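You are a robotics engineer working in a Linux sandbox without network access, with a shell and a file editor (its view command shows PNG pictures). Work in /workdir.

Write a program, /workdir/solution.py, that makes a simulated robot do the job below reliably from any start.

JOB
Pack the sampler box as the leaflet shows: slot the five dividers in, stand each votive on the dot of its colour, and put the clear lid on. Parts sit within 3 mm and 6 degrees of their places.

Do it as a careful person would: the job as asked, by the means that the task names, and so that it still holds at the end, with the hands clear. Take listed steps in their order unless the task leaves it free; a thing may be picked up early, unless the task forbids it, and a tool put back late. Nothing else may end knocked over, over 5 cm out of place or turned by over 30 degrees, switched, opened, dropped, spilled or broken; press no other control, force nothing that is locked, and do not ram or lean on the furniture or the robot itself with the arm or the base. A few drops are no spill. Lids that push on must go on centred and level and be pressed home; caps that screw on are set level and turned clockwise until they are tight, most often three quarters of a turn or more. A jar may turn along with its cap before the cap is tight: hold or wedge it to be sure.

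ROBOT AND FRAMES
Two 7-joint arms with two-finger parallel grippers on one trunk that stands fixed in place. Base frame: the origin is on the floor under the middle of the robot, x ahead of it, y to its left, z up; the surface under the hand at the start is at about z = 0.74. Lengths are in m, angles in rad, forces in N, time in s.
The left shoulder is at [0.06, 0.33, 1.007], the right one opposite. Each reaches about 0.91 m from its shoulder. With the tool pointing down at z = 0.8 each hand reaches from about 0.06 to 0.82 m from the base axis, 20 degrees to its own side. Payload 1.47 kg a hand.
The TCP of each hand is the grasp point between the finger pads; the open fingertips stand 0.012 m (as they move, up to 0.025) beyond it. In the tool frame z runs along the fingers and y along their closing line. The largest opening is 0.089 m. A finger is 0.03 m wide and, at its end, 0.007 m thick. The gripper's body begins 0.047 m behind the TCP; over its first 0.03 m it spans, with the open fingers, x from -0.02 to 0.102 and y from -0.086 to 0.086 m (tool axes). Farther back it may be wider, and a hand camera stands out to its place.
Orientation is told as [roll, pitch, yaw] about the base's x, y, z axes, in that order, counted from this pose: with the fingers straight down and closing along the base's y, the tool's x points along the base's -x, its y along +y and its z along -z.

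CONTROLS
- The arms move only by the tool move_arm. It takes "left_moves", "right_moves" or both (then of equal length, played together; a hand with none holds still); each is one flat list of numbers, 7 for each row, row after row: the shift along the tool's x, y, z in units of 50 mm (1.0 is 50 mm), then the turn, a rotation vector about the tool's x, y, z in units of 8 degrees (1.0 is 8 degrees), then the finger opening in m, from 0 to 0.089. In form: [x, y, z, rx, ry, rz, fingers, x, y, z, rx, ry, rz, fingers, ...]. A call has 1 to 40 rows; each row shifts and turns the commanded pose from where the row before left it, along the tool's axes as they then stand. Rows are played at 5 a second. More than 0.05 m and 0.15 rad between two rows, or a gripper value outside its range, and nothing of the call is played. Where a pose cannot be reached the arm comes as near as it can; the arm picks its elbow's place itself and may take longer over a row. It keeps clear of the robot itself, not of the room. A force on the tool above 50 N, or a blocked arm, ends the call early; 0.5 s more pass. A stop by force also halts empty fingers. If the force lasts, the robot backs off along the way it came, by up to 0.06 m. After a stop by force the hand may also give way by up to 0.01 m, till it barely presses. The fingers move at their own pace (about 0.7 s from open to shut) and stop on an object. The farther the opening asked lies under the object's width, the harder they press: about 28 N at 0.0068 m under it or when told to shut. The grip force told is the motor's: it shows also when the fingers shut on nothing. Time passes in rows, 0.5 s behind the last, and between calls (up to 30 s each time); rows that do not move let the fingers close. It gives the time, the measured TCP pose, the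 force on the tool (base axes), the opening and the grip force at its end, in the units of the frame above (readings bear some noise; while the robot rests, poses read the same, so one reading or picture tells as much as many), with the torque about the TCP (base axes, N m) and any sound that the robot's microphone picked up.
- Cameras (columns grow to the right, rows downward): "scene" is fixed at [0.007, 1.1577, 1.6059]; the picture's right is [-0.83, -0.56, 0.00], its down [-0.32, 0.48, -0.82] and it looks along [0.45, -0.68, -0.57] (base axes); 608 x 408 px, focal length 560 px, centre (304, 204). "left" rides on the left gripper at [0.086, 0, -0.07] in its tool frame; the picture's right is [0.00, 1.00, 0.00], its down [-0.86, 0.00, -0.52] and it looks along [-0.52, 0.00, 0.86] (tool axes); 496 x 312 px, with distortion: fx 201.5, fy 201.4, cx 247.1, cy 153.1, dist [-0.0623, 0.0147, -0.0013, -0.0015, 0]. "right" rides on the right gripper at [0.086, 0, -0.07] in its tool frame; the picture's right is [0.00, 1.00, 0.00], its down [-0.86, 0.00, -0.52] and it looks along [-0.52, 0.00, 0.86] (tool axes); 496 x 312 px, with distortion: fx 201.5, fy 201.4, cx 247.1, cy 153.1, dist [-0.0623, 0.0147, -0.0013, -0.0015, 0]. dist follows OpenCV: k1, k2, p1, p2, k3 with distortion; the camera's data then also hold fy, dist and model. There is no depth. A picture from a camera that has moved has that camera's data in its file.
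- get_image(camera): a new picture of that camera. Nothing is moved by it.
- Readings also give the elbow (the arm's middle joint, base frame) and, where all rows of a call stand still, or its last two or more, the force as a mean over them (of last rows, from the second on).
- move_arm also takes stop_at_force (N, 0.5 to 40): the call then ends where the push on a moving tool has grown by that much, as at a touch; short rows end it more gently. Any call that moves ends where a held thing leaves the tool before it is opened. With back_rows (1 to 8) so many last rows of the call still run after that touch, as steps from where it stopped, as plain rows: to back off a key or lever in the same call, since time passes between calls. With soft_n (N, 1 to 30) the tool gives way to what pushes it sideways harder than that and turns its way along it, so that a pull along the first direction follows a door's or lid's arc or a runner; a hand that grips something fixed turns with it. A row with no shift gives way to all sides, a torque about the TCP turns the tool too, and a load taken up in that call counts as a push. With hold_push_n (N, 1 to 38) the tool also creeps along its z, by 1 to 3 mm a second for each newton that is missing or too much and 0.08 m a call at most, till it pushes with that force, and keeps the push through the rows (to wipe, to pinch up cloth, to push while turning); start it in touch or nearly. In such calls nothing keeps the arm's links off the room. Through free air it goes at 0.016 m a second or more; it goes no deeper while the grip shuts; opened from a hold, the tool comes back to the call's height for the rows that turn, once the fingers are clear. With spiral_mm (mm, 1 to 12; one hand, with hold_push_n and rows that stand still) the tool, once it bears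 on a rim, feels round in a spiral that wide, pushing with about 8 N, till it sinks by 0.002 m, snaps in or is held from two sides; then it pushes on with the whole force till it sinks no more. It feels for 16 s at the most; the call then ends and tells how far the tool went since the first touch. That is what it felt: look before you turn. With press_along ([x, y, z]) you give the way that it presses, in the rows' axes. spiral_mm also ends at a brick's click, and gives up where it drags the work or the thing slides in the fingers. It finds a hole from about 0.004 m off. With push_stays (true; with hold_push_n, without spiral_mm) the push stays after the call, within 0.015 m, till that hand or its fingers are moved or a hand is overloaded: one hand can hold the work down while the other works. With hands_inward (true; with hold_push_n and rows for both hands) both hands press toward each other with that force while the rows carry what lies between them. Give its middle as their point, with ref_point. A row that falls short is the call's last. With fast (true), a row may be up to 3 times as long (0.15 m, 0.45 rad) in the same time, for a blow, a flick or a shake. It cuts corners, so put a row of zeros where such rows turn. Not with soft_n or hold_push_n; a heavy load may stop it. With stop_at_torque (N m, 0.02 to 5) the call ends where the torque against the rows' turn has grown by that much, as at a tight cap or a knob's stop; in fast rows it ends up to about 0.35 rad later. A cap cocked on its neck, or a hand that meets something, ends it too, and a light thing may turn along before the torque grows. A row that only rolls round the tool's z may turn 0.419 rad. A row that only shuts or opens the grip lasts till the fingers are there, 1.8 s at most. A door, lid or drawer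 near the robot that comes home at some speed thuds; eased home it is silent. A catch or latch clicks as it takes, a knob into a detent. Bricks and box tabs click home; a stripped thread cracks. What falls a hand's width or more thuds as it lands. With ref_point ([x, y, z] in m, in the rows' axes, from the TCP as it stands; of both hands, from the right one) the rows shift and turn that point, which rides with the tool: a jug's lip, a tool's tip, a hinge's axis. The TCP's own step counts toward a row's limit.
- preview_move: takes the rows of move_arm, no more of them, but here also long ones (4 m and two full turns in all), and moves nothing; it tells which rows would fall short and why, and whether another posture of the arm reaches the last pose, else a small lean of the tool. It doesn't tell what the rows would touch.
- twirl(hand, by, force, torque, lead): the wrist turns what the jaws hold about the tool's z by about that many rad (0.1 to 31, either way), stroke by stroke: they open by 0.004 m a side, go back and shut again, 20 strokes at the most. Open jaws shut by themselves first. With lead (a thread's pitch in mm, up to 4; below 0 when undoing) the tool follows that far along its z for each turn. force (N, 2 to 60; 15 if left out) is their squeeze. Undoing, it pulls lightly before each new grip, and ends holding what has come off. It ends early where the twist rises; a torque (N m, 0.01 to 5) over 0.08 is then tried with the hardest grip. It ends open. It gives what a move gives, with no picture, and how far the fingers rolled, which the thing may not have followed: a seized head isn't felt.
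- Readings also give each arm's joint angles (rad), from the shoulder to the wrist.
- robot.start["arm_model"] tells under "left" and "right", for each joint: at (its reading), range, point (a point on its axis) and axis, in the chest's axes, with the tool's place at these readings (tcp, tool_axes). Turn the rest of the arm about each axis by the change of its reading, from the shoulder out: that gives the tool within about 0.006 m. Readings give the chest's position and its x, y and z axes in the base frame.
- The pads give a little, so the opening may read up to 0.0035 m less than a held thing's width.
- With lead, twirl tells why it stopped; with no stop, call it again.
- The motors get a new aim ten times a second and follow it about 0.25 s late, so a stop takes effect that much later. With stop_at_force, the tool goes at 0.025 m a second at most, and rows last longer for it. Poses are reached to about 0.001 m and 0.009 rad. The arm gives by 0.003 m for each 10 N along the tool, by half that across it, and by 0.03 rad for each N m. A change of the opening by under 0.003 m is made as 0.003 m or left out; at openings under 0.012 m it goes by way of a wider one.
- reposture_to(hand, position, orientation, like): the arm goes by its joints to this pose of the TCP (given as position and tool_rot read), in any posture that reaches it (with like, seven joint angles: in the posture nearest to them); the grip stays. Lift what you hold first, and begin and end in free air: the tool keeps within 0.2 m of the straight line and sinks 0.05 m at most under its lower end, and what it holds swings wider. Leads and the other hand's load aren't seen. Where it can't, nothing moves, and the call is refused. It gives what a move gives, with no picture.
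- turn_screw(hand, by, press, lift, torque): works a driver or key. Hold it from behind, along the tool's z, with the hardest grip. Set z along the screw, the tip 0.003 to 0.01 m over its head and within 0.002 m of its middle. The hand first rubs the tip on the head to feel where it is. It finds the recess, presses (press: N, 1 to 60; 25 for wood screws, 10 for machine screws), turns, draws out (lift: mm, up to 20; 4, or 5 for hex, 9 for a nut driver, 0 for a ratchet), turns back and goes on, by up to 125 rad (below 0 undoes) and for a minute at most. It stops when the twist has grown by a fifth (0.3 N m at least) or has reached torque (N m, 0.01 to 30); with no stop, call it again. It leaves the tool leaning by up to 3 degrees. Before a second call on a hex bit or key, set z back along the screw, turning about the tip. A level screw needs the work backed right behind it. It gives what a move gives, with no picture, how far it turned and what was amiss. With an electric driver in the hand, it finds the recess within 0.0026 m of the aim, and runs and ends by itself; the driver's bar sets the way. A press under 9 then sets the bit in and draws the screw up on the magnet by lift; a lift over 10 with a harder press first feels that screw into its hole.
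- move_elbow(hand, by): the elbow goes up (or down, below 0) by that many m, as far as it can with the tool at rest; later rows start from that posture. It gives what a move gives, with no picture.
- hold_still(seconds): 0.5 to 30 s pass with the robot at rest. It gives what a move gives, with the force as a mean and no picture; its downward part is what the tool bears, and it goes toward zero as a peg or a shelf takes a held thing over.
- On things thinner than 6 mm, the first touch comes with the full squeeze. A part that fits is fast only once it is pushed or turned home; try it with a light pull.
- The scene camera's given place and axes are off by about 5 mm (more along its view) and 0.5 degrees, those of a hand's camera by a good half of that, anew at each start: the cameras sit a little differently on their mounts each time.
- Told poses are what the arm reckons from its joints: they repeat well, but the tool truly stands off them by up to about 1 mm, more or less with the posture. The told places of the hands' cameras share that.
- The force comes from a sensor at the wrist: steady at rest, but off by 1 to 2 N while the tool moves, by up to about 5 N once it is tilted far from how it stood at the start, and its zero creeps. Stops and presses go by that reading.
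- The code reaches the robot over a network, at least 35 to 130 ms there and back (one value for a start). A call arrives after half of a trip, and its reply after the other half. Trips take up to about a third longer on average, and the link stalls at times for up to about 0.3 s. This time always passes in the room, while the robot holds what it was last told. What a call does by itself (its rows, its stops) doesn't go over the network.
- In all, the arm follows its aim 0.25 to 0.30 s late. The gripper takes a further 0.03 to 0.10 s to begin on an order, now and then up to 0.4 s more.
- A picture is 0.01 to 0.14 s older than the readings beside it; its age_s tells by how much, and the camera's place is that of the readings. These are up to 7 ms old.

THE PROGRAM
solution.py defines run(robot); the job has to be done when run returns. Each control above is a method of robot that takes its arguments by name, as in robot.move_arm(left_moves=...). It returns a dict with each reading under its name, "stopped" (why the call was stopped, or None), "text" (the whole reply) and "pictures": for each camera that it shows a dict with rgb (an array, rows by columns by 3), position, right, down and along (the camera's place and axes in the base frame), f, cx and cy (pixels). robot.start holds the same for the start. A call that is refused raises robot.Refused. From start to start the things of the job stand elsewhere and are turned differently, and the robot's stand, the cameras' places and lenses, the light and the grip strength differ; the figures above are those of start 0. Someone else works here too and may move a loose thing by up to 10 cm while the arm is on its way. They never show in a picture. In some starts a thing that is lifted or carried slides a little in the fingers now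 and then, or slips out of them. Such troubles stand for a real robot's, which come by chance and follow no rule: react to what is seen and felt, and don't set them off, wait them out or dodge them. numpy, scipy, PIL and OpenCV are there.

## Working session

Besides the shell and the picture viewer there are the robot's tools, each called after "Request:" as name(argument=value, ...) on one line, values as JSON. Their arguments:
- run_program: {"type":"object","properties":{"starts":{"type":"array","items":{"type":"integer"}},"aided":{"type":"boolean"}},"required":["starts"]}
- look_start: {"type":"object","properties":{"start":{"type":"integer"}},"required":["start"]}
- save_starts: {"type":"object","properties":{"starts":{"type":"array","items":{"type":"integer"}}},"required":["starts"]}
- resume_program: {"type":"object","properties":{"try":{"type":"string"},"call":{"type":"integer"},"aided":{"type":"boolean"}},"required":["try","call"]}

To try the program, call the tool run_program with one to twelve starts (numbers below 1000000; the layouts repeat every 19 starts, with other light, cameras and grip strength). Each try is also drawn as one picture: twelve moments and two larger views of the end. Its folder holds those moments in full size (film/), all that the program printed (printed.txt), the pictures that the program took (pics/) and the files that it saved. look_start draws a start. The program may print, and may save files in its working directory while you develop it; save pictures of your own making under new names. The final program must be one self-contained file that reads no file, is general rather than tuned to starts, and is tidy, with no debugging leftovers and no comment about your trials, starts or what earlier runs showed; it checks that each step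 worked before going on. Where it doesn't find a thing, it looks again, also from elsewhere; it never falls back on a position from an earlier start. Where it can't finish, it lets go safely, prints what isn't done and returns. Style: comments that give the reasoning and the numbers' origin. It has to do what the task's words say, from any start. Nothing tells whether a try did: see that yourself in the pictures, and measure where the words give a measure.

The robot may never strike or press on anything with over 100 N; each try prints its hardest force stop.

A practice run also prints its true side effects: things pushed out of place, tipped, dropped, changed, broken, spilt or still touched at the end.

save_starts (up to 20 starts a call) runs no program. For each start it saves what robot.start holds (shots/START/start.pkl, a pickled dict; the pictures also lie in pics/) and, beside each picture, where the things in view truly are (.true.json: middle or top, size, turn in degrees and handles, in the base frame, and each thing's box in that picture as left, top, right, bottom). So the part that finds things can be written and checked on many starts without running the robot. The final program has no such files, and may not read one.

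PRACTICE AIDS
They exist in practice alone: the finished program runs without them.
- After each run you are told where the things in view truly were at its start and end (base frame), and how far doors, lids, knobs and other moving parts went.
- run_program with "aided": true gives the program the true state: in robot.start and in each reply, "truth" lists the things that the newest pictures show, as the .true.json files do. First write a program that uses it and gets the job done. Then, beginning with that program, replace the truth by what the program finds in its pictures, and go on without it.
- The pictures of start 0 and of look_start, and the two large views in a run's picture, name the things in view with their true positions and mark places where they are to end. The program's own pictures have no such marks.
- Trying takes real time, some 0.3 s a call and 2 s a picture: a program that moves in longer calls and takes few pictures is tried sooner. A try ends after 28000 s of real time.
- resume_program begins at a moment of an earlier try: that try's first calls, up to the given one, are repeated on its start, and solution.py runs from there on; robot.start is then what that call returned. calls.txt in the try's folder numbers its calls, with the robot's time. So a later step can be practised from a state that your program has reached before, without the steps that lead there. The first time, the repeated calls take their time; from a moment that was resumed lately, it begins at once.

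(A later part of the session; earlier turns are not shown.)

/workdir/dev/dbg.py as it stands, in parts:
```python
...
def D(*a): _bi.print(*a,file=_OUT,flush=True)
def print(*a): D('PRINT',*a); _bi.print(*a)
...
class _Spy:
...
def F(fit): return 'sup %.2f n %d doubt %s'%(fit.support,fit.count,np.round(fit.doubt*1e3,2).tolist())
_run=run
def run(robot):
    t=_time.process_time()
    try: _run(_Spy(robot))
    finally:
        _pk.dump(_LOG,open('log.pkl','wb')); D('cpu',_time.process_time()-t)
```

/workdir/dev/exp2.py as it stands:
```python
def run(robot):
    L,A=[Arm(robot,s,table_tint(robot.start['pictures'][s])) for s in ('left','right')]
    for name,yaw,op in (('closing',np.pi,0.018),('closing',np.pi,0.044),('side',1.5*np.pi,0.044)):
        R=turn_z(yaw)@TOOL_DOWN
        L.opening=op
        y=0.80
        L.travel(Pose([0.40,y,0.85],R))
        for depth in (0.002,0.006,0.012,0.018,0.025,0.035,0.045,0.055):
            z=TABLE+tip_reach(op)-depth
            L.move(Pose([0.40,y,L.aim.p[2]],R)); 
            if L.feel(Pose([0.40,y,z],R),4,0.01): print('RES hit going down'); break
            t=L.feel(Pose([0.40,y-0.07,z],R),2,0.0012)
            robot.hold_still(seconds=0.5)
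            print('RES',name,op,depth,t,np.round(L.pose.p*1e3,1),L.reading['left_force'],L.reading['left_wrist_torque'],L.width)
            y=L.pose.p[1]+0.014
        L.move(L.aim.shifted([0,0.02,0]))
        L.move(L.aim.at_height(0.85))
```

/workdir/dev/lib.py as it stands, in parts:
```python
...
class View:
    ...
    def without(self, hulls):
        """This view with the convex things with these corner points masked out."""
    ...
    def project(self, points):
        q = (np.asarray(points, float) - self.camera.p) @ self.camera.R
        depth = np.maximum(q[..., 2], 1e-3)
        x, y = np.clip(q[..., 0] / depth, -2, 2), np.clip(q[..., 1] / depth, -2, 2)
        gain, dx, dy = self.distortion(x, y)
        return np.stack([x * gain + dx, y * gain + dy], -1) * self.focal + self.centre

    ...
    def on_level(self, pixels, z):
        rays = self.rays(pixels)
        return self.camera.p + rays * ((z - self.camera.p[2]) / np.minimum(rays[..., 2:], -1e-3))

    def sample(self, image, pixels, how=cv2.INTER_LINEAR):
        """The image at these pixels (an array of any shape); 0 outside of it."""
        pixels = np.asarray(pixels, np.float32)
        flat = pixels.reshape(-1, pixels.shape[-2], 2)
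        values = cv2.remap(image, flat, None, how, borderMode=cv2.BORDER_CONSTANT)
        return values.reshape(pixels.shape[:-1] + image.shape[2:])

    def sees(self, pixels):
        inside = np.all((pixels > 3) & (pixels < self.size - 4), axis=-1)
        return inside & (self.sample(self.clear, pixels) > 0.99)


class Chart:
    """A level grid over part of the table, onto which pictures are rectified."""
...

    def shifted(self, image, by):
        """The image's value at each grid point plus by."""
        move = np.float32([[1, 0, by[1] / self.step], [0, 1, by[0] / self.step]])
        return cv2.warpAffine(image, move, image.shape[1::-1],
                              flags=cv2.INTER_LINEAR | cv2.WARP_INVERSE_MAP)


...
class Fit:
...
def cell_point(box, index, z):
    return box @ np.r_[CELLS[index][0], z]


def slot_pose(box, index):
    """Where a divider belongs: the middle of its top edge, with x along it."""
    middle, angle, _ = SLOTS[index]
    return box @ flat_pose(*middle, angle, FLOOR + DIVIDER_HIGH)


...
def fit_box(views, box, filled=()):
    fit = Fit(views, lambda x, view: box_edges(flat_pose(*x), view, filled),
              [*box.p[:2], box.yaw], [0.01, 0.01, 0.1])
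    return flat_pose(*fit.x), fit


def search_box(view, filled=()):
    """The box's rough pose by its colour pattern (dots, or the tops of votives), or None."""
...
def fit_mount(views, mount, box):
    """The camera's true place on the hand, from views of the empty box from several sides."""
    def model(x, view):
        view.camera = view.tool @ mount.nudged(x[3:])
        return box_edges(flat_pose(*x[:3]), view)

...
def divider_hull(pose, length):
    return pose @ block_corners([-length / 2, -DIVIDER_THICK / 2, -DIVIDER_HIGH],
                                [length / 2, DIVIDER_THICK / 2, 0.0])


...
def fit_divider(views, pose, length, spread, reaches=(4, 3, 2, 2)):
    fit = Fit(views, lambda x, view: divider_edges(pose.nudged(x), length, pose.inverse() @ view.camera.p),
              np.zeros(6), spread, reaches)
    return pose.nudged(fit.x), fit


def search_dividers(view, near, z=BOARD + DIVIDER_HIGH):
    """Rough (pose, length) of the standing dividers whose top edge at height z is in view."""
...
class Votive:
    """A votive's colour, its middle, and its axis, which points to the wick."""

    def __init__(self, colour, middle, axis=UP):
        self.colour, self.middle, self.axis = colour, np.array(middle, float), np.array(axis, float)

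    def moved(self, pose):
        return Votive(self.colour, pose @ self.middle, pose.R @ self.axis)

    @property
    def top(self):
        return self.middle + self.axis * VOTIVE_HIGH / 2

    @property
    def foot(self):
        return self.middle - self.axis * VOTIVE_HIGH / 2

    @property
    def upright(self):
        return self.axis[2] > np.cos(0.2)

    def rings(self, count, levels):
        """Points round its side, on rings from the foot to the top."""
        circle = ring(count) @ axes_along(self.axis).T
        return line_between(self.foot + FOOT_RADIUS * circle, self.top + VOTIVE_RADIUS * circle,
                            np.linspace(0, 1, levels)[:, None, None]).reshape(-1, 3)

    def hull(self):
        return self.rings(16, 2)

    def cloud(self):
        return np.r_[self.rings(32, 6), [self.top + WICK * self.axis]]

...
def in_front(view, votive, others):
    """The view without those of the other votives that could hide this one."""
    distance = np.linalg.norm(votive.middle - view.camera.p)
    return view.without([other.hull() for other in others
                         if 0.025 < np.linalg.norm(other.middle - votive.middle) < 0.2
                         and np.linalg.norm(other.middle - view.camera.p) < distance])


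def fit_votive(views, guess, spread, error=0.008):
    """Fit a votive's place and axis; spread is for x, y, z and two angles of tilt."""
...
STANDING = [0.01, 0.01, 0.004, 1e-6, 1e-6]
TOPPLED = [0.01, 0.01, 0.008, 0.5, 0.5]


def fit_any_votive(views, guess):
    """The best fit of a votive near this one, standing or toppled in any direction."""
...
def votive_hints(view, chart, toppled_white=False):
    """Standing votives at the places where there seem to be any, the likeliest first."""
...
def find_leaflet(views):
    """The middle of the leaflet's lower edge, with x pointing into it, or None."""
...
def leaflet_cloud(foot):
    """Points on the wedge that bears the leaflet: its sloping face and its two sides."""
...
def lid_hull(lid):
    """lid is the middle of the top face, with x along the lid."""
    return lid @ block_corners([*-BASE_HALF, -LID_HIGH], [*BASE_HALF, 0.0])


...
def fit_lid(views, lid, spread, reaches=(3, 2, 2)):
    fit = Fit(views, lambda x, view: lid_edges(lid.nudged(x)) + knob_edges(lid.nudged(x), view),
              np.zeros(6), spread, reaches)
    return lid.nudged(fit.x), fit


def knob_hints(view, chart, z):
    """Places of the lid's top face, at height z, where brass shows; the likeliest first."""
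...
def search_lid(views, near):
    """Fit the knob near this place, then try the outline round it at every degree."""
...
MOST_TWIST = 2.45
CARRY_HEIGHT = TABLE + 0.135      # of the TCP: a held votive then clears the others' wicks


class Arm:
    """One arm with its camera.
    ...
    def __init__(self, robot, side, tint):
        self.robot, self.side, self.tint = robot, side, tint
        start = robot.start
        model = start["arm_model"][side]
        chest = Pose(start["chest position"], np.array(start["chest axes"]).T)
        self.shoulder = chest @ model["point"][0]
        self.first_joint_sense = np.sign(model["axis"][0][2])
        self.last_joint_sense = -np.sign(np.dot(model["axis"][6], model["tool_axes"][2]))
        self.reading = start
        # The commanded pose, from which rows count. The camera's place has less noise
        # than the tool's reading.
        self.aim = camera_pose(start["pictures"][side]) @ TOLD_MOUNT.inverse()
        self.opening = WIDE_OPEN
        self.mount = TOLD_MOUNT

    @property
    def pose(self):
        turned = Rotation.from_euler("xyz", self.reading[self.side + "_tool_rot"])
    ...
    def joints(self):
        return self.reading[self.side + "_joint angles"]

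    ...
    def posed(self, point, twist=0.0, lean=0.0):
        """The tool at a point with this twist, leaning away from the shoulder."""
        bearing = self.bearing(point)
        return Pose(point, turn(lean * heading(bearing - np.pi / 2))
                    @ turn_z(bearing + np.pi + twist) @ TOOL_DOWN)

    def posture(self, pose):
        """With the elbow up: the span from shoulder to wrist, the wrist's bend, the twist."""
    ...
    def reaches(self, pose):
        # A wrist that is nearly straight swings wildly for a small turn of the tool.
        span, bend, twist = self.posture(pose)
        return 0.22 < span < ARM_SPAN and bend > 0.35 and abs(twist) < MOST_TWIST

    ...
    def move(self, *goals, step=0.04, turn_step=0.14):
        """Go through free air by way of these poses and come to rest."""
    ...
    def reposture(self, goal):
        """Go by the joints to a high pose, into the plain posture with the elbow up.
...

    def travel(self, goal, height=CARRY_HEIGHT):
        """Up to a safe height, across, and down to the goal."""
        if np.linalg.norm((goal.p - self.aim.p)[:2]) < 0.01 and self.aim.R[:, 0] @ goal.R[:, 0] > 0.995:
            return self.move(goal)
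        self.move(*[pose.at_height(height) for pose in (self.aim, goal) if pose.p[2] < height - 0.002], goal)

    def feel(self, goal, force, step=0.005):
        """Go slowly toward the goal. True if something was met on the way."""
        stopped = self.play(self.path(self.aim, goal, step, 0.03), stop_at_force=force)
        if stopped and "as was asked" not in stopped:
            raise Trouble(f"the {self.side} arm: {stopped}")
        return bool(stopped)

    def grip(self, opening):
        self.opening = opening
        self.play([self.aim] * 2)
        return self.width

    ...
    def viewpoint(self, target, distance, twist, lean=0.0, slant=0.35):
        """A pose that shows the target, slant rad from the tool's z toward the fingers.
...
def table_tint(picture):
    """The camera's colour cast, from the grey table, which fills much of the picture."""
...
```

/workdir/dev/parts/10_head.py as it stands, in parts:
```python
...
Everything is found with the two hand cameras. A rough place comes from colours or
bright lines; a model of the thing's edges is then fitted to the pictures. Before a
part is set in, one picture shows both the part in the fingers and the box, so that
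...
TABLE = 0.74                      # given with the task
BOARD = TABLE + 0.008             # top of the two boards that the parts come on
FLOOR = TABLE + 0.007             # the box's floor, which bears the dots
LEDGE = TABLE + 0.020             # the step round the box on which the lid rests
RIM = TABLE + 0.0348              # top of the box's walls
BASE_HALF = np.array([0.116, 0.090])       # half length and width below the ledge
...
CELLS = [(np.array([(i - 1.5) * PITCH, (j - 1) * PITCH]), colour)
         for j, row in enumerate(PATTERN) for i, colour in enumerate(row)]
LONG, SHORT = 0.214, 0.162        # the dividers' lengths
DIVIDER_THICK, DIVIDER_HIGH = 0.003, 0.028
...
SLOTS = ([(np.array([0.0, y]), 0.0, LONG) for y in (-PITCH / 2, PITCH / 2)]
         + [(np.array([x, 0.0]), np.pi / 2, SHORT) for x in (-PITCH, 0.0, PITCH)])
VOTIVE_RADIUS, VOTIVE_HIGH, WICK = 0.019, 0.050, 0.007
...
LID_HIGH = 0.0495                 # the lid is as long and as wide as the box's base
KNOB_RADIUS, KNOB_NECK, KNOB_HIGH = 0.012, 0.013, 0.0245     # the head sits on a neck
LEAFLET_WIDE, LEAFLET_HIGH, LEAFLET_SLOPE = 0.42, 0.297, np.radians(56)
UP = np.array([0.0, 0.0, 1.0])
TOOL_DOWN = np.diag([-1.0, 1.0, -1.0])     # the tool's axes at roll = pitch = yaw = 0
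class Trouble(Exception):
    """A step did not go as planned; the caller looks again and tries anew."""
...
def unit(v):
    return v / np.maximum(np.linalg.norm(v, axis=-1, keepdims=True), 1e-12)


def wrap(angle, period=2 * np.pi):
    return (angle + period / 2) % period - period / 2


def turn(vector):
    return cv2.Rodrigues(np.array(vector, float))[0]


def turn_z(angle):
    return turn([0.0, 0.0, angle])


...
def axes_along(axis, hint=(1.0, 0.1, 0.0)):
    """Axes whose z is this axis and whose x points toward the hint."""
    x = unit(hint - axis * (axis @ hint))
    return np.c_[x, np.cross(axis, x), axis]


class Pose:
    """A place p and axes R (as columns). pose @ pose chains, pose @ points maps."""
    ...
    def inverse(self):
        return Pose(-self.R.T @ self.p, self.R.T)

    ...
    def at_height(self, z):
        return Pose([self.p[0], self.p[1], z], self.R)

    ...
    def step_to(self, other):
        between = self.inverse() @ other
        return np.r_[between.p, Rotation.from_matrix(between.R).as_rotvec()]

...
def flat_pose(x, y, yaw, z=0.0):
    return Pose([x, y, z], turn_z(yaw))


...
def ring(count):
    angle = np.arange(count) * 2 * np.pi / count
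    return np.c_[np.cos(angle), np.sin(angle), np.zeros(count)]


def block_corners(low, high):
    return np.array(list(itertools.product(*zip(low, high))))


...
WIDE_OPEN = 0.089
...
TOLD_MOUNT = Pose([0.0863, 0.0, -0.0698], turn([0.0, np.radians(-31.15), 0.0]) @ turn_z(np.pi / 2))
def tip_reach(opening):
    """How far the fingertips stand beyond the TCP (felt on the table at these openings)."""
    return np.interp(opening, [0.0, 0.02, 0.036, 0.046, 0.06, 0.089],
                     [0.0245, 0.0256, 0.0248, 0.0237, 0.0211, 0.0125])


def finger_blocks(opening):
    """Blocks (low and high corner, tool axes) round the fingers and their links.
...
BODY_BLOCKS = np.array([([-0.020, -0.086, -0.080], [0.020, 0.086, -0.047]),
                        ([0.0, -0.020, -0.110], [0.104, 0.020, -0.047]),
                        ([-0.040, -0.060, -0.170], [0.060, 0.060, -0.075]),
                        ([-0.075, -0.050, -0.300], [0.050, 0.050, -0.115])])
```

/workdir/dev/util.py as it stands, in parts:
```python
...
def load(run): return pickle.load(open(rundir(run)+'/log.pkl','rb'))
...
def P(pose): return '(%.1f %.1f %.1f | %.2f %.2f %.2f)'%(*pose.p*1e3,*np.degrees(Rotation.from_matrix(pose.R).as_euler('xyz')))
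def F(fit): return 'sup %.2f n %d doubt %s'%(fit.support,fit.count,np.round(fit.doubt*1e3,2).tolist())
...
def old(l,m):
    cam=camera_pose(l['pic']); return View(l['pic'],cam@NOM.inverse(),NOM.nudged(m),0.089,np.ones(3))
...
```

```bash
cd /workdir/dev; python3 - <<'E'
p='parts/50_arm.py'; s=open(p).read()
i=s.index('    def travel(self'); j=s.index('    def feel(self')
s=s[:i]+'''    def lifted(self, pose):
        """The pose raised till the gripper and its load pass over everything on the table."""
        lowest = (pose @ np.r_[gripper_corners(self.opening), self.load_hull])[:, 2].min()
        return pose.shifted(UP * max(0.0, CARRY_HEIGHT - pose.p[2], OVER_ALL - lowest))

'''+s[j:]
s=s.replace('''CARRY_HEIGHT = TABLE + 0.135      # of the TCP: a held votive then clears the others' wicks
''','''OVER_ALL = BOARD + VOTIVE_HIGH + WICK + 0.010     # what is carried passes above this height
CARRY_HEIGHT = TABLE + 0.135      # the TCP's least height on the way; it also gives a good view
''')
s=s.replace('''        self.mount = TOLD_MOUNT

''','''        self.mount = TOLD_MOUNT
        self.load_hull = np.zeros((0, 3))         # corners of what it holds, in the tool's axes

''')
open(p,'w').write(s)
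p='parts/10_head.py'; s=open(p).read()
s=s.rstrip('\n')+'''


def gripper_blocks(opening):
    return np.r_[finger_blocks(opening), BODY_BLOCKS]


def gripper_corners(opening):
    return np.concatenate([block_corners(*block) for block in gripper_blocks(opening)])


class Room:
    """Measures how far the gripper stays from a cloud of points and from a level floor."""

    PLENTY = 0.012

    def __init__(self, cloud, floor, opening):
        self.cloud, self.floor = cloud, floor
        self.blocks, self.corners = gripper_blocks(opening), gripper_corners(opening)
        self.low, self.high = self.corners.min(0) - self.PLENTY, self.corners.max(0) + self.PLENTY

    def gap(self, tool):
        points = tool.inverse() @ self.cloud
        points = points[np.all((points > self.low) & (points < self.high), axis=1)][:, None]
        outside = np.maximum(np.maximum(self.blocks[:, 0] - points, points - self.blocks[:, 1]), 0)
        return min(np.linalg.norm(outside, axis=2).min(initial=self.PLENTY),
                   (tool @ self.corners)[:, 2].min() - self.floor)


def block_cloud(pose, low, high):
    """Points 6 mm apart on the top and the sides of a block."""
    grid = np.stack(np.meshgrid(*(np.linspace(a, b, int((b - a) / 0.006) + 2) for a, b in zip(low, high))), -1)
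    grid = grid.reshape(-1, 3)
    return pose @ grid[np.any(grid[:, :2] == low[:2], axis=1) | np.any(grid == high, axis=1)]


'''
open(p,'w').write(s)
p='parts/40_votive.py'; s=open(p).read()
s=s.replace('''    """A votive's colour, its middle, and its axis, which points to the wick."""

    def __init__(self, colour, middle, axis=UP):
        self.colour, self.middle, self.axis = colour, np.array(middle, float), np.array(axis, float)

    def moved(self, pose):
        return Votive(self.colour, pose @ self.middle, pose.R @ self.axis)
''','''    """A votive's colour, its middle, and its axis, which points to the wick."""

    def __init__(self, colour, middle, axis=UP):
        self.colour, self.middle, self.axis = colour, np.array(middle, float), np.array(axis, float)
        self.sure = False         # whether a close look has shown it so

    def moved(self, pose):
        return Votive(self.colour, pose @ self.middle, pose.R @ self.axis)

    @property
    def frame(self):
        return Pose(self.middle, axes_along(self.axis))
''').replace("circle = ring(count) @ axes_along(self.axis).T","circle = ring(count) @ self.frame.R.T").replace("self.rings(32, 6)","self.rings(40, 6)")
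open(p,'w').write(s)
E
cat > parts/60_scene.py <<'E'
# ------------------------------------------------------------ what is where: the scene
# Where to aim a wide view (x, y, twist) when something is sought. Together they cover
# the table from two or three sides; the first three show where the votives are laid out.
STATIONS = {"left": [(0.62, 0.22, 1.57), (0.62, 0.33, 0.0), (0.62, 0.40, -1.57), (0.42, 0.25, 0.0),
                     (0.45, 0.05, 1.0), (0.80, 0.50, 0.0), (0.45, 0.55, -1.0)],
            "right": [(0.58, -0.03, 1.57), (0.62, -0.27, -1.57), (0.62, -0.30, 0.0), (0.42, -0.15, 0.0),
                      (0.62, -0.40, 1.57), (0.45, -0.45, 1.0)]}
PARKING = {"left": ([0.33, 0.45, 1.02], -0.8), "right": ([0.30, -0.36, 1.02], 0.8)}
WHOLE_TABLE = ([0.22, -0.62], [1.0, 0.76])


class Scene:
    """Keeps track of the things on the table, and moves the arms about among them."""

    def __init__(self, robot):
        self.left, self.right = self.arms = [
            Arm(robot, side, table_tint(robot.start["pictures"][side])) for side in ("left", "right")]
        self.working = None       # the arm that is not parked
        self.box = self.lid = self.leaflet = None
        self.dividers = []        # (pose, length) of those not yet in the box
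        self.votives = []         # those not yet on their dots
        self.slotted = set()
        self.filled = {}          # cell index: its votive, in the box's frame

    # ---- getting about
    def obstacles(self, but=None):
        clouds = [votive.cloud() for votive in self.votives + self.packed() if votive is not but]
        clouds += [block_cloud(pose, [-length / 2, -0.002, -DIVIDER_HIGH], [length / 2, 0.002, 0.0])
                   for pose, length in self.dividers if pose is not but]
        if self.box:
            clouds.append(block_cloud(self.box, [*-BASE_HALF, TABLE], [*BASE_HALF, RIM]))
        if self.lid and self.lid is not but:
            clouds.append(block_cloud(self.lid, [*-BASE_HALF, -LID_HIGH], [*BASE_HALF, 0.0]))
        if self.leaflet:
            clouds.append(leaflet_cloud(self.leaflet))
        return np.concatenate([np.zeros((0, 3)), *clouds])

    def packed(self):
        return [votive.moved(self.box) for votive in self.filled.values()]

    def park(self, arm):
        goal = arm.posed(*PARKING[arm.side])
        self.travel(arm, goal)
        arm.reposture(goal)

    def use(self, arm):
        """Only one arm is over the table at a time."""
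        if self.working not in (arm, None):
            self.park(self.working)
        elif abs(arm.joints[2]) > 0.9 and not len(arm.load_hull):       # the elbow has drifted
            self.park(arm)
        self.working = arm
        return arm

    def travel(self, arm, goal):
        """Up, across and down to the goal. The hand turns only well short of the leaflet."""
        if np.linalg.norm((goal.p - arm.aim.p)[:2]) < 0.015 and np.linalg.norm(arm.aim.step_to(goal)[3:]) < 0.15:
            return arm.move(goal)
        ends = [arm.lifted(arm.aim), arm.lifted(goal)]
        limit = self.leaflet.p[0] - 0.12 if self.leaflet else np.inf
        drawn_back = [pose.shifted([min(limit - pose.p[0], 0.0), 0, 0]) for pose in ends]
        arm.move(ends[0], *drawn_back, ends[1], goal)

    def view_of(self, arm, target, distance, twist):
        """A picture of the target from about this side, or None if the arm can't get there."""
        room = Room(self.obstacles(), BOARD, arm.opening)
        for change in (0.0, 0.4, -0.4, 0.8, -0.8):
            pose = arm.viewpoint(np.array(target, float), distance, twist + change)
            if pose and room.gap(arm.lifted(pose)) >= Room.PLENTY:
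                self.travel(self.use(arm), arm.lifted(pose))
                return arm.look()
        return None

    def nearer_arms(self, point):
        return sorted(self.arms, key=lambda arm: np.linalg.norm(point - arm.shoulder))

    def close_views(self, target, distance, twists):
        """Pictures of the target from these sides, one at a time."""
        arms = self.nearer_arms(target)
        arm = self.working if self.working and self.working.reaches(self.working.posed(target)) else arms[0]
        arm.opening = WIDE_OPEN
        return filter(None, (self.view_of(arm, target, distance, twist) for twist in twists))

    def wide_views(self, arms):
        """Pictures from all stations of these arms, one at a time."""
        for arm in arms:
            arm.opening = WIDE_OPEN
            yield from filter(None, (self.view_of(arm, [x, y, TABLE], 0.37, twist)
                                     for x, y, twist in STATIONS[arm.side]))

    # ---- the box
    def calibrate(self, arm):
        """Find the empty box, and measure the camera's mount on it from four sides."""
        views = [view for view in itertools.islice(self.wide_views([arm]), 1)]
        self.box = search_box(views[0]) or self.box or self.seek_box()
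        for twist, distance in ((2.0, 0.24), (0.7, 0.26), (-0.7, 0.20), (-1.9, 0.24)):
            views += filter(None, [self.view_of(arm, self.box @ (FLOOR * UP), distance, twist)])
        mount, box, fit = fit_mount(views, TOLD_MOUNT, self.box)
        D('mount', arm.side, np.round(fit.x[3:] * 1e3, 1), P(box), F(fit))
        if fit.support < 0.85 or len(views) < 4:
            self.box = None
            raise Trouble("the pictures of the box don't agree")
        arm.mount, self.box = mount, box
        self.leaflet = self.leaflet or find_leaflet(views)

    def see_box(self, view, hidden=(), guess=None):
        """Measure the box in this view, which the hulls hidden partly cover. True if it shows."""
        guess = guess or self.box
        cover = [votive.hull() for votive in self.votives] + [*hidden]
        cover += [votive.moved(guess).hull() for votive in self.filled.values()]
        cover += [divider_hull(slot_pose(guess, index), SLOTS[index][2]) for index in self.slotted]
        box, fit = fit_box([view.without(cover)], guess, self.filled)
        D('box', P(box), F(fit))
        if fit.support < 0.6 or fit.count < 25:
            return False
        self.box = box
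        return True

    def seek_box(self):
        for view in self.wide_views([self.working] + [arm for arm in self.arms if arm is not self.working]):
            box = search_box(view, self.filled)
            if box and self.box and abs(wrap(box.yaw - self.box.yaw)) > np.pi / 2 and not self.filled:
                box = box @ Pose(R=turn_z(np.pi))
            if box and self.see_box(view, guess=box):
                return self.box
        raise Trouble("the box is nowhere to be seen")

    def find_box(self, view, hidden=()):
        """Measure the box, which may have been moved since it was last seen."""
        before = self.box
        if not self.see_box(view, hidden):
            box = search_box(view.without(hidden), self.filled)
            if box and abs(wrap(box.yaw - before.yaw)) > np.pi / 2:
                box = box @ Pose(R=turn_z(np.pi))
            if not (box and self.see_box(view, hidden, box)):
                self.seek_box()
        if np.linalg.norm(self.box.p - before.p) > 0.008:
            raise Trouble("the box has been moved")

    def in_box(self, point, margin=0.0):
        return self.box and np.all(np.abs(self.box.inverse() @ point)[:2] < BASE_HALF + margin)

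    # ---- the dividers and the lid
    def note_dividers(self, view, near):
        found = [(*fit_divider([view], pose, length, [0.003, 0.003, 1e-6, 1e-6, 1e-6, 0.03]), length)
                 for pose, length in search_dividers(view, near) if not self.in_box(pose.p)]
        for pose, fit, length in found:
            D('divider', length, P(pose), F(fit))
            if fit.support > 0.82:
                self.dividers = [old for old in self.dividers if np.linalg.norm(old[0].p - pose.p) > 0.02]
                self.dividers.append((pose, length))

    def find_divider(self, length):
        """Of the loose dividers of this length, the one farthest from the lid."""
        def looks():
            for wide in self.wide_views([self.right, self.left]):
                near = wide.on_level(wide.centre, BOARD)
                hints = [pose.p for pose, _ in search_dividers(wide, near) if not self.in_box(pose.p)]
                if hints:
                    middle = np.median(hints, axis=0)
                    yield from ((view, middle) for view in self.close_views(middle, 0.28, (-1.57, 1.57)))

        search = looks()
        while not any(size == length for _, size in self.dividers):
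            look = next(search, None)
            if look is None:
                raise Trouble("no divider of the next length is to be seen")
            self.note_dividers(*look)
        return min((pose for pose, size in self.dividers if size == length), key=lambda pose: pose.p[0])

    def measure_lid(self, near):
        """Look at the lid from two sides, and from two more if its outline is not clear."""
        views = []
        for view in self.close_views(near.p, 0.21, (-1.3, 1.3, 0.0, -2.2)):
            views = views[-1:] + [view]
            hints = knob_hints(view, Chart(near.p - 0.13, near.p + 0.13, 0.002), near.p[2])
            if len(views) == 2 and hints:
                lid, fit = search_lid(views, min(hints, key=lambda hint: np.linalg.norm(hint.p - near.p)))
                D('lid', P(lid), F(fit))
                if fit.support > 0.5:
                    return lid
        return None

    def find_lid(self):
        def hints():
            yield from filter(None, [self.lid])
            for view in self.wide_views([self.right, self.left]):
                places = knob_hints(view, Chart(*WHOLE_TABLE, 0.002), BOARD + LID_HIGH)
                yield from [hint for hint in places if self.is_free_place(hint.p)][:2]

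        self.lid = next(filter(None, map(self.measure_lid, hints())), None)
        if not self.lid:
            raise Trouble("the lid is nowhere to be seen")

    # ---- the votives
    def is_free_place(self, point):
        """Neither in the box nor on the leaflet, both of which bear coloured prints."""
        behind, across, _ = self.leaflet.inverse() @ point if self.leaflet else (-1, 0, 0)
        return not self.in_box(point) and not (behind > 0.01 and abs(across) < LEAFLET_WIDE / 2)

    def note_votives(self, view, chart):
        """Bring the list of loose votives up to date in the part of the table that is charted."""
        hints = [hint for hint in votive_hints(view, chart) if self.is_free_place(hint.middle)]
        kept = []
        for votive in self.votives + hints:
            if any(np.linalg.norm((votive.middle - other.middle)[:2]) < 0.028 for other in kept):
                continue
            clear = in_front(view, votive, self.votives + hints + self.packed())
            if not chart.holds(votive.middle) or np.mean(clear.sees(clear.project(votive.hull()))) < 0.6:
                kept.append(votive)
                continue
            hinted = any(hint.colour == votive.colour and np.linalg.norm((hint.middle - votive.middle)[:2]) < 0.02
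                         for hint in hints)
            fitted, fit = fit_votive([clear], votive, STANDING if votive.upright else KNOWN_TILT)
            fitted.sure = fit.support > 0.72 and np.linalg.norm(view.camera.p - fitted.middle) < 0.28
            D('votive', V(fitted), F(fit), 'hinted' * hinted, 'old' * (votive in self.votives))
            if fit.support > 0.55 and (fitted.sure or not votive.sure):
                kept.append(fitted)
            elif hinted or fit.support > 0.55:
                votive.sure &= fit.support > 0.4
                kept.append(votive)
        self.votives = kept

    def votive_near(self, colour, place, within):
        near = [votive for votive in self.votives
                if votive.colour == colour and np.linalg.norm((votive.middle - place)[:2]) < within]
        return min(near, key=lambda votive: np.linalg.norm(votive.middle - place), default=None)

    def inspect(self, votive):
        """Look closely at a votive; if it doesn't stand, from more sides. Forget it if it is none."""
        views = []
        for view in self.close_views(votive.middle, 0.19, (0.0, -1.2, 1.2)):
            self.note_votives(view, Chart(votive.middle - 0.14, votive.middle + 0.14, 0.0025))
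            votive = self.votive_near(votive.colour, votive.middle, 0.03) or votive
            if votive.sure and votive.upright:
                return
            views.append(in_front(view, votive, self.votives + self.packed()))
        self.votives = [other for other in self.votives if other is not votive]
        if views:
            votive, fit = fit_any_votive(views, votive)
            D('inspected', V(votive), F(fit))
            if fit.support > 0.55:
                votive.sure = True
                self.votives.append(votive)

    def find_votive(self, colour, goal):
        """A votive of this colour that has been seen closely; the one nearest to the goal."""
        search = self.wide_views([self.left, self.right])
        for _ in range(40):
            votive = self.votive_near(colour, goal, np.inf)
            if votive and votive.sure:
                return votive
            if votive:
                self.inspect(votive)
                continue
            view = next(search, None)
            if view is None:
                break
            self.note_votives(view, Chart(*WHOLE_TABLE, 0.0025))
        raise Trouble(f"no {colour} votive is to be seen")

    def bare_spots(self, arm):
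        """Places on the bare table before the box and the board, which both arms reach."""
        middle = np.array([0.40, 0.14, TABLE])
        view = self.view_of(arm, middle, 0.33, 0.0)
        chart = Chart(middle - [0.09, 0.2, 0], middle + [0.15, 0.26, 0], 0.0025)
        self.note_votives(view, chart)
        pixels = view.project(chart.points(TABLE))
        grey = view.sees(pixels) & (view.sample(view.saturation, pixels) < 0.2) & (view.sample(view.value, pixels) > 0.2)
        room = ndimage.distance_transform_edt(np.pad(grey, 1))[1:-1, 1:-1] * chart.step
        spots = chart.points(TABLE)[::12, ::12][room[::12, ::12] > 0.04]
        cloud = self.obstacles()[:, :2]
        gaps = [min(np.linalg.norm(cloud - spot[:2], axis=1).min(), 0.1) for spot in spots]
        order = np.argsort([0.2 * np.linalg.norm(spot - middle) - gap for spot, gap in zip(spots, gaps)])
        return [spots[i] for i in order if gaps[i] > 0.045]


E
cat > parts/70_job.py <<'E'
# ------------------------------------------------------------------------- the job
def pinch(tilt, depth):
    """The place and the axis, in the tool's frame, of something round held between the pads.

    The pads' middle, 9 mm behind the tips, lies on the axis, depth under the top. The
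    thing is tilted about the closing line; above 0 the camera is on the upper side.
    """
    axis = np.array([np.sin(tilt), 0.0, -np.cos(tilt)])
    return (tip_reach(2 * VOTIVE_RADIUS) - 0.009) * UP + depth * axis, axis


def pinch_depth(tilt, reach):
    """The depth for pinch at which the fingers' lowest corner is reach under the top."""
    return reach - 0.009 * np.cos(tilt) - 0.015 * abs(np.sin(tilt))


def votive_hold(colour, tilt, depth):
    top, axis = pinch(tilt, depth)
    return Votive(colour, top - axis * VOTIVE_HIGH / 2, axis)


def way_out(tool):
    """The direction nearest to straight up in which the open fingers pass what is between them."""
    return unit(UP - tool.R[:, 1] * tool.R[2, 1])


# A packed votive stands 22 mm above the dividers, so the fingers may cover 17 mm of it.
BOX_REACH = 0.017
# Between packed votives the fingers have room to open by 3 mm a side only.
NARROW, ROOMY = 2 * VOTIVE_RADIUS + 0.006, 2 * VOTIVE_RADIUS + 0.012
LEAST_GAP = 0.0018                # the arm reaches a pose to about 1 mm


class Job(Scene):
    """The steps. Each may be begun anew after a Trouble, with or without a load in the hand."""

    def __init__(self, robot):
        super().__init__(robot)
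        self.hold = None          # how the working arm holds its load, in the tool's frame
        self.taken_at = None      # the tool's pose when it took the load
        self.spots = []
        self.closed = False

    # ---- taking and letting go
    def take(self, arm, grasp, hold, hull, widths, clear_at):
        """From just over the grasp: go down, shut the fingers, check the width and lift."""
        out = way_out(grasp)
        arm.move(grasp.shifted(out * clear_at))
        if arm.feel(grasp, 5):
            raise Trouble("the fingers met something on the way down")
        opening = arm.opening
        if not widths[0] < arm.grip(0.0) < widths[1]:
            arm.grip(opening)
            raise Trouble("the fingers did not find the part")
        self.hold, self.taken_at, self.least_width, arm.load_hull = hold, grasp, widths[0], hull
        arm.move(grasp.shifted(out * (clear_at + 0.015)), step=0.012)
        self.check_load(arm)

    def check_load(self, arm):
        if arm.width < self.least_width:
            raise Trouble("the part slipped out of the fingers")

    def let_go(self, arm, opening, rise):
        arm.grip(opening)
        self.hold, arm.load_hull = None, arm.load_hull[:0]
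        arm.move(arm.aim.shifted(way_out(arm.aim) * rise), step=0.02)

    def recover(self):
        """Back out upward, with the load if it is still there."""
        arm = self.working
        if self.hold and arm.grip(0.0) < self.least_width:
            self.hold, arm.load_hull = None, arm.load_hull[:0]
        out = way_out(arm.aim)
        arm.move(arm.aim.shifted(out * (arm.lifted(arm.aim).p[2] - arm.aim.p[2]) / out[2]), step=0.015)

    # ---- the dividers
    def take_divider(self, index):
        length = SLOTS[index][2]
        divider = self.find_divider(length)
        # With the near end 81 mm from the TCP, the camera looks straight down on that end.
        # The tips go 17 mm down its faces.
        hold = Pose([SHORT / 2 - length / 2, 0.0, tip_reach(0.0) - 0.017], turn([np.pi, 0.0, 0.0]))

        def grasp_at(pose):
            return min((pose @ Pose(R=turn_z(half)) @ hold.inverse() for half in (0, np.pi)),
                       key=lambda tool: abs(arm.posture(tool)[2] + 0.3))

        arm = self.use(self.nearer_arms(divider.p)[0])
        arm.opening = 0.008       # the lid stands 18 mm from the nearest divider
        self.travel(arm, grasp_at(divider).shifted(0.06 * UP) @ Pose([0.02, 0.0, 0.0]))
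        self.dividers = [item for item in self.dividers if item[0] is not divider]
        divider, fit = fit_divider([arm.look()], divider, length, [0.003, 0.003, 1e-4, 1e-6, 1e-6, 0.03])
        D('rack', P(divider), F(fit))
        if fit.support < 0.7:
            self.dividers = []
            raise Trouble("the divider is no longer where it was")
        self.take(arm, grasp_at(divider), hold, divider_hull(hold, length), (0.0012, 0.005), 0.045)

    def insert_divider(self, index):
        arm, length = self.working, SLOTS[index][2]

        def slot():
            poses = [slot_pose(self.box, index) @ Pose(R=turn_z(half)) for half in (0, np.pi)]
            return min(poses, key=lambda pose: cost(pose @ self.hold.inverse()))

        def cost(tool):
            return abs(arm.posture(tool)[2]) + 10 * (not arm.reaches(tool)) - (tool.R[:, 0] @ arm.aim.R[:, 0] > 0.99)

        self.travel(arm, (slot() @ self.hold.inverse()).shifted(UP * (DIVIDER_HIGH + 0.010)))
        for look in range(7):
            self.check_load(arm)
            view = arm.look()
            held, fit = fit_divider([view], view.tool @ self.hold, length, [0.003, 0.001, 0.0005, 1e-6, 0.005, 0.01])
            self.hold = view.tool.inverse() @ held
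            self.find_box(view, [divider_hull(held, length)])
            ends = slot().inverse() @ (held @ np.array([[-length / 2, 0, 0], [length / 2, 0, 0]]))
            D('held', P(self.hold), F(fit), 'rel', P(slot().inverse() @ held))
            # The grooves' funnels catch 1.3 mm to either side, and less lengthwise.
            if look and abs(ends[:, 0].mean()) < 0.0006 and np.abs(ends[:, 1]).max() < 0.0007:
                break
            arm.move((slot() @ self.hold.inverse()).shifted(UP * (DIVIDER_HIGH + 0.003)))
        seat = slot() @ self.hold.inverse()
        arm.feel(arm.aim.at_height(seat.p[2] - 0.002), 6, 0.003)
        self.check_load(arm)
        D('inserted', P(slot().inverse() @ arm.pose @ self.hold), arm.reading[arm.side + '_force'], arm.reading[arm.side + '_wrist_torque'])
        if arm.pose.p[2] - seat.p[2] > 0.002:
            raise Trouble("the divider did not go home")
        self.let_go(arm, 0.016, 0.05)

    def divider_is_in(self, index):
        """Seen from the side, a divider that stands proud or askew misses its model."""
        arm, slot = self.working, slot_pose(self.box, index)
        across = wrap(arm.posture(Pose(slot.p, slot.R @ TOOL_DOWN))[2] + np.pi / 2, np.pi)
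        arm.opening = WIDE_OPEN
        view = self.view_of(arm, slot.p, 0.2, across)
        self.find_box(view, [divider_hull(slot, SLOTS[index][2])])
        slot = slot_pose(self.box, index)
        pose, fit = fit_divider([view], slot, SLOTS[index][2], [0.001, 0.0004, 0.002, 1e-6, 0.02, 0.003])
        D('seat', P(slot.inverse() @ pose), F(fit))
        return fit.support > 0.6 and np.linalg.norm(pose.p - slot.p) < 0.0025

    def slot_divider(self, index):
        if not self.hold:
            self.take_divider(index)
        self.insert_divider(index)
        if not self.divider_is_in(index):
            D("NOT SEEN IN SLOT")
        self.slotted.add(index)

    # ---- the votives
    def best_pose(self, arm, hold, votive, room):
        """(gap, pose): the roomiest pose in reach at which the held votive is this one."""
        best, in_tool = (-np.inf, -np.inf, None), hold.frame.inverse()
        for spin in np.radians(np.arange(0, 360, 3)):
            tool = votive.frame @ Pose(R=turn_z(spin)) @ in_tool
            if tool.R[2, 2] > -0.3 or abs(tool.R[2, 1]) > 0.5:
                continue
            if arm.reaches(tool) and arm.reaches(tool.shifted(0.085 * way_out(tool))):
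                gap = room.gap(tool)
                turning = np.linalg.norm(arm.aim.step_to(tool)[3:]) + abs(arm.posture(tool)[2])
                merit = min(gap, 0.007) - 0.0002 * turning - 0.004 * abs(tool.R[2, 1])
                best = max(best, (merit, gap, tool), key=lambda item: item[0])
        return best[1:]

    def on_dot(self, index):
        return Votive(CELLS[index][1], cell_point(self.box, index, FLOOR + VOTIVE_HIGH / 2))

    def room_at(self, votive, opening):
        lowest = votive.hull()[:, 2].min()
        return Room(self.obstacles(but=votive), TABLE if lowest < TABLE + 0.004 else BOARD, opening)

    def set_down_poses(self, arm, hold, lying):
        """(votive, tool) for setting the held votive down on the bare table."""
        axes = ring(8) if lying else [UP]
        for spot, axis in itertools.product(self.spots[:6], axes):
            votive = Votive(hold.colour, spot + UP * (VOTIVE_RADIUS - 0.0008 if lying else VOTIVE_HIGH / 2), axis)
            gap, tool = self.best_pose(arm, hold, votive, self.room_at(votive, ROOMY))
            if gap > 0.004:
                yield votive, tool

    def plan_grasp(self, votive, index):
        """(arm, hold): a grasp that also fits in the box, else one for a stop on the table."""
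        at_start = self.room_at(votive, NARROW if self.in_box(votive.middle) else ROOMY)
        in_box = Room(self.obstacles(but=votive), BOARD, NARROW)
        arms = sorted(self.arms, key=lambda arm: arm is not self.working)
        plans = []
        for tilt, arm in itertools.product(np.radians([0, 10, 20, -10]), arms):
            hold = votive_hold(votive.colour, tilt, pinch_depth(tilt, BOX_REACH))
            gap = self.best_pose(arm, hold, votive, at_start)[0]
            if gap > LEAST_GAP:
                gap = min(gap, self.best_pose(arm, hold, self.on_dot(index), in_box)[0])
            plans.append((min(gap, 0.0035) - 0.002 * abs(tilt) - 0.0006 * (arm is not self.working), gap, arm, hold))
        plans = [plan for plan in plans if plan[1] > LEAST_GAP]
        if plans:
            return max(plans, key=lambda plan: plan[0])[2:]
        self.spots = self.bare_spots(self.nearer_arms(votive.middle)[0])
        for arm, tilt, depth in itertools.product(arms, np.radians(np.arange(-40, 150, 10)),
                                                  [0.010] if votive.upright else [0.022, 0.012, 0.034, 0.043]):
            hold = votive_hold(votive.colour, tilt, depth)
            gap = self.best_pose(arm, hold, votive, at_start)[0]
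            if gap > LEAST_GAP:
                plans.append((min(gap, 0.006) - 0.002 * abs(tilt), arm, hold))
        plans.sort(key=lambda plan: -plan[0])
        for lying in (False, True):
            for _, arm, hold in plans:
                if next(self.set_down_poses(arm, hold, lying), None):
                    return arm, hold
        raise Trouble(f"the {votive.colour} votive can't be taken where it is")

    def take_votive(self, index):
        votive = self.find_votive(CELLS[index][1], self.on_dot(index).middle)
        arm, hold = self.plan_grasp(votive, index)
        self.use(arm).opening = NARROW if self.in_box(votive.middle) else ROOMY
        gap, grasp = self.best_pose(arm, hold, votive, self.room_at(votive, arm.opening))
        D('plan', arm.side, V(votive), 'hold', V(hold), 'gap %.1f' % (gap * 1e3))
        self.travel(arm, grasp.shifted(0.085 * way_out(grasp)))
        self.note_votives(arm.look(), Chart(votive.middle - 0.14, votive.middle + 0.14, 0.0025))
        votive = self.votive_near(votive.colour, votive.middle, 0.008)
        if not (votive and votive.sure):
            raise Trouble("the votive is no longer where it was")
        gap, grasp = self.best_pose(arm, hold, votive, self.room_at(votive, arm.opening))
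        if gap < LEAST_GAP / 2:
            raise Trouble("there is no longer room round the votive")
        self.travel(arm, grasp.shifted(0.085 * way_out(grasp)))
        self.votives.remove(votive)
        self.take(arm, grasp, hold, hold.hull(), (0.031, 0.041), 0.045)

    def see_held_votive(self, arm):
        self.check_load(arm)
        view = arm.look()
        # The pads fix its place and its axis along the closing line; it can slip in their plane.
        held, fit = fit_votive([view], self.hold.moved(view.tool), [0.005, 0.005, 0.005, 0.1, 0.1], 0.005)
        D('held', V(held.moved(view.tool.inverse())), F(fit))
        if fit.support > 0.6:
            self.hold = held.moved(view.tool.inverse())
        return view

    def lower(self, arm, tool):
        """Set the load down, with the tool at this pose."""
        arm.move(arm.aim.shifted((tool.p - arm.aim.p) * [1, 1, 0]))
        touched = arm.feel(tool.shifted(-0.0005 * UP), 5)
        self.check_load(arm)
        D('lowered', touched, P(tool.inverse() @ arm.pose), arm.reading[arm.side + '_force'])
        if arm.pose.p[2] - tool.p[2] > 0.003:
            raise Trouble("the votive met something on the way down")

    def set_votive_in(self, index):
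        """True if the held votive could be stood on its dot."""
        arm = self.working
        for look in range(3):
            gap, tool = self.best_pose(arm, self.hold, self.on_dot(index), Room(self.obstacles(), BOARD, NARROW))
            D('place gap %.1f' % (gap * 1e3))
            if gap < LEAST_GAP * 0.7:
                return False
            self.travel(arm, tool.shifted(UP * (OVER_ALL - FLOOR)))
            if look < 2:
                view = self.see_held_votive(arm)
                self.find_box(view, [self.hold.moved(view.tool).hull()])
        self.lower(arm, tool)
        self.let_go(arm, NARROW, 0.085)
        self.filled[index] = self.on_dot(index).moved(self.box.inverse())
        self.check_votives([arm.look()], [index])
        return True

    def set_votive_aside(self):
        arm = self.working
        self.see_held_votive(arm)
        self.spots = self.spots or self.bare_spots(arm)
        choices = itertools.chain(*(self.set_down_poses(arm, self.hold, lying) for lying in (False, True)))
        votive, tool = next(choices, (None, None))
        if not votive:
            raise Trouble("there is no place to set the votive down")
        D('aside', V(votive))
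        self.travel(arm, arm.lifted(tool))
        self.see_held_votive(arm)
        gap, tool = self.best_pose(arm, self.hold, votive, self.room_at(votive, ROOMY))
        self.travel(arm, tool.shifted(0.03 * UP))
        self.lower(arm, tool)
        self.let_go(arm, ROOMY, 0.06)
        self.votives.append(votive)
        self.spots = []

    def check_votives(self, views, indices):
        """Those of these cells whose votive is off its dot count as empty again."""
        self.find_box(views[-1])
        for index in indices:
            guess = self.filled[index].moved(self.box)
            votive, fit = fit_votive([in_front(view, guess, self.packed()) for view in views], guess,
                                     [0.004, 0.004, 0.0005, 1e-6, 1e-6], 0.005)
            off = np.linalg.norm((votive.middle - self.on_dot(index).middle)[:2])
            D('check', index, V(votive.moved(self.box.inverse())), F(fit), 'off %.1f' % (off * 1e3))
            self.filled[index] = votive.moved(self.box.inverse())

    def stand_votive(self, index):
        # A far or toppled votive is first set down on the table, at most twice, and taken anew.
        for _ in range(4):
            if not self.hold:
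                self.take_votive(index)
            if self.set_votive_in(index):
                return
            self.set_votive_aside()
        raise Trouble("no grasp fits between the votives")

    # ---- the lid
    def take_lid(self):
        self.find_lid()
        room = Room(self.obstacles(but=self.lid), self.lid.p[2], 0.04)
        plans = []
        for arm, tilt, spin in itertools.product(self.arms, np.radians([0, 8, 16]), np.radians(np.arange(0, 360, 10))):
            top, axis = pinch(tilt, pinch_depth(tilt, 0.019))
            hold = Pose(top - KNOB_HIGH * axis, axes_along(axis) @ turn_z(spin))
            grasp, seat = self.lid @ hold.inverse(), self.lid_seat(arm, hold) @ hold.inverse()
            if all(arm.reaches(pose) and arm.reaches(pose.shifted(0.08 * UP)) and room.gap(pose) > 0.003
                   for pose in (grasp, seat)):
                cost = 10 * tilt + abs(np.cos(spin)) + 0.3 * sum(abs(arm.posture(pose)[2]) for pose in (grasp, seat))
                plans.append((cost, arm, hold))
        if not plans:
            raise Trouble("the lid is out of reach")
        _, arm, hold = min(plans, key=lambda plan: plan[0])
        self.use(arm).opening = 0.04
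        self.travel(arm, (self.lid @ hold.inverse()).shifted(0.07 * UP))
        lid, fit = fit_lid([arm.look()], self.lid, [0.003, 0.003, 0.0005, 1e-6, 1e-6, 0.02], (4, 3, 2))
        D('lid before', P(lid), F(fit), 'hold', P(hold))
        if fit.support < 0.45:
            raise Trouble("the lid is no longer where it was")
        self.lid = None
        self.take(arm, lid @ hold.inverse(), hold, lid_hull(hold), (0.018, 0.028), 0.03)

    def lid_seat(self, arm, hold):
        def cost(lid):
            tool = lid @ hold.inverse()
            return abs(arm.posture(tool)[2]) + 10 * (not arm.reaches(tool)) - (tool.R[:, 0] @ arm.aim.R[:, 0] > 0.99)

        return min((self.box @ flat_pose(0, 0, half, LEDGE + LID_HIGH) for half in (0, np.pi)), key=cost)

    def put_lid_on(self):
        if not self.hold:
            self.take_lid()
        arm = self.working
        self.travel(arm, (self.lid_seat(arm, self.hold) @ self.hold.inverse()).shifted(UP * (OVER_ALL - LEDGE)))
        for look in range(7):
            self.check_load(arm)
            view = arm.look()
            held, fit = fit_lid([view], view.tool @ self.hold, [0.002, 0.002, 0.002, 0.02, 0.02, 0.02], (4, 3, 2))
            self.hold = view.tool.inverse() @ held
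            self.find_box(view)
            seat = self.lid_seat(arm, self.hold)
            corners = lid_hull(seat.inverse() @ held) - lid_hull(Pose())
            D('held lid', P(self.hold), F(fit), 'rel', P(seat.inverse() @ held))
            if look and np.abs(corners[::2, :2]).max() < 0.0008:
                break
            arm.move((seat @ self.hold.inverse()).shifted(UP * (RIM - LEDGE + 0.005)), step=0.012)
        seat = seat @ self.hold.inverse()
        arm.feel(arm.aim.at_height(seat.p[2] - 0.004), 10, 0.003)
        D('lid down', P(seat.inverse() @ arm.pose), arm.reading[arm.side + '_force'], arm.reading[arm.side + '_wrist_torque'])
        if arm.pose.p[2] - seat.p[2] > 0.003:
            raise Trouble("the lid did not go down over the rim")
        self.let_go(arm, 0.04, 0.07)
        view = arm.look()
        lid, fit = fit_lid([view], self.lid_seat(arm, Pose()), [0.002, 0.002, 0.002, 0.02, 0.02, 0.02])
        D('lid on', P(self.box.inverse() @ lid), F(fit))
        self.closed = True

    # ---- all in order
    def attempt(self, step, *arguments):
        for _ in range(6):
            try:
                return step(*arguments)
            except Trouble as trouble:
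                print(f"{step.__name__}{list(arguments) if arguments and isinstance(arguments[0], int) else ''}: {trouble}")
                self.recover()
        raise Trouble("too many tries")

    def survey(self):
        for view in itertools.islice(self.wide_views([self.left]), 3):
            self.note_votives(view, Chart(*WHOLE_TABLE, 0.0025))

    def work(self):
        for arm in self.arms:
            arm.reposture(arm.posed(*PARKING[arm.side]))
        self.attempt(self.calibrate, self.left)
        self.attempt(self.survey)
        self.attempt(self.calibrate, self.right)
        for index in range(len(SLOTS)):
            self.attempt(self.slot_divider, index)
        for index in range(len(CELLS)):
            self.attempt(self.stand_votive, index)
        self.attempt(self.put_lid_on)


def run(robot):
    job = Job(robot)
    try:
        job.work()
    except Trouble as trouble:
        print("not finished:", trouble)
    job.park(job.working)
E
python3 - <<'E'
p='/workdir/dev/parts/20_view.py'; s=open(p).read()
s=s.replace('''    def shifted(self, image, by):''','''    def holds(self, point):
        """Whether a votive at this point would lie wholly on the chart."""
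        return np.all((point[:2] > self.low + 0.03) & (point[:2] < self.xy[-1, -1] - 0.03))

    def shifted(self, image, by):''')
open(p,'w').write(s)
p='/workdir/dev/parts/40_votive.py'; s=open(p).read()
s=s.replace("TOPPLED = [0.01, 0.01, 0.008, 0.5, 0.5]\n","TOPPLED = [0.01, 0.01, 0.008, 0.5, 0.5]\nKNOWN_TILT = [0.004, 0.004, 0.0005, 0.01, 0.01]\n")
open(p,'w').write(s)
p='/workdir/dev/dbg.py'; s=open(p).read()
s=s.replace("_run=run\n","def V(v): return '%s(%.1f %.1f %.1f | %.2f %.2f %.2f)%s'%(v.colour,*v.middle*1e3,*v.axis,'!'*bool(v.sure))\n_run=run\n")
s=s.replace("    try: _run(_Spy(robot))\n","    try: _run(_Spy(robot))\n    except Exception:\n        import traceback; D(traceback.format_exc()); _bi.print(traceback.format_exc()[-400:])\n")
open(p,'w').write(s)
p='/workdir/dev/util.py'; s=open(p).read()
s+='''def V(v): return '%s(%.1f %.1f %.1f | %.2f %.2f %.2f)%s'%(v.colour,*v.middle*1e3,*v.axis,'!'*bool(v.sure))
import lib
lib.P,lib.F,lib.V=P,F,V
lib.D=lambda *a:None
def loadr(run,n): return pickle.load(open(f'/workdir/runs/{run}_start{n}/log.pkl','rb'))
'''
open(p,'w').write(s)
E
./build.sh dev/dbg.py; python3 -m pyflakes /workdir/solution.py 2>&1 | head
```

```text
python3.13: No module named pyflakes
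```

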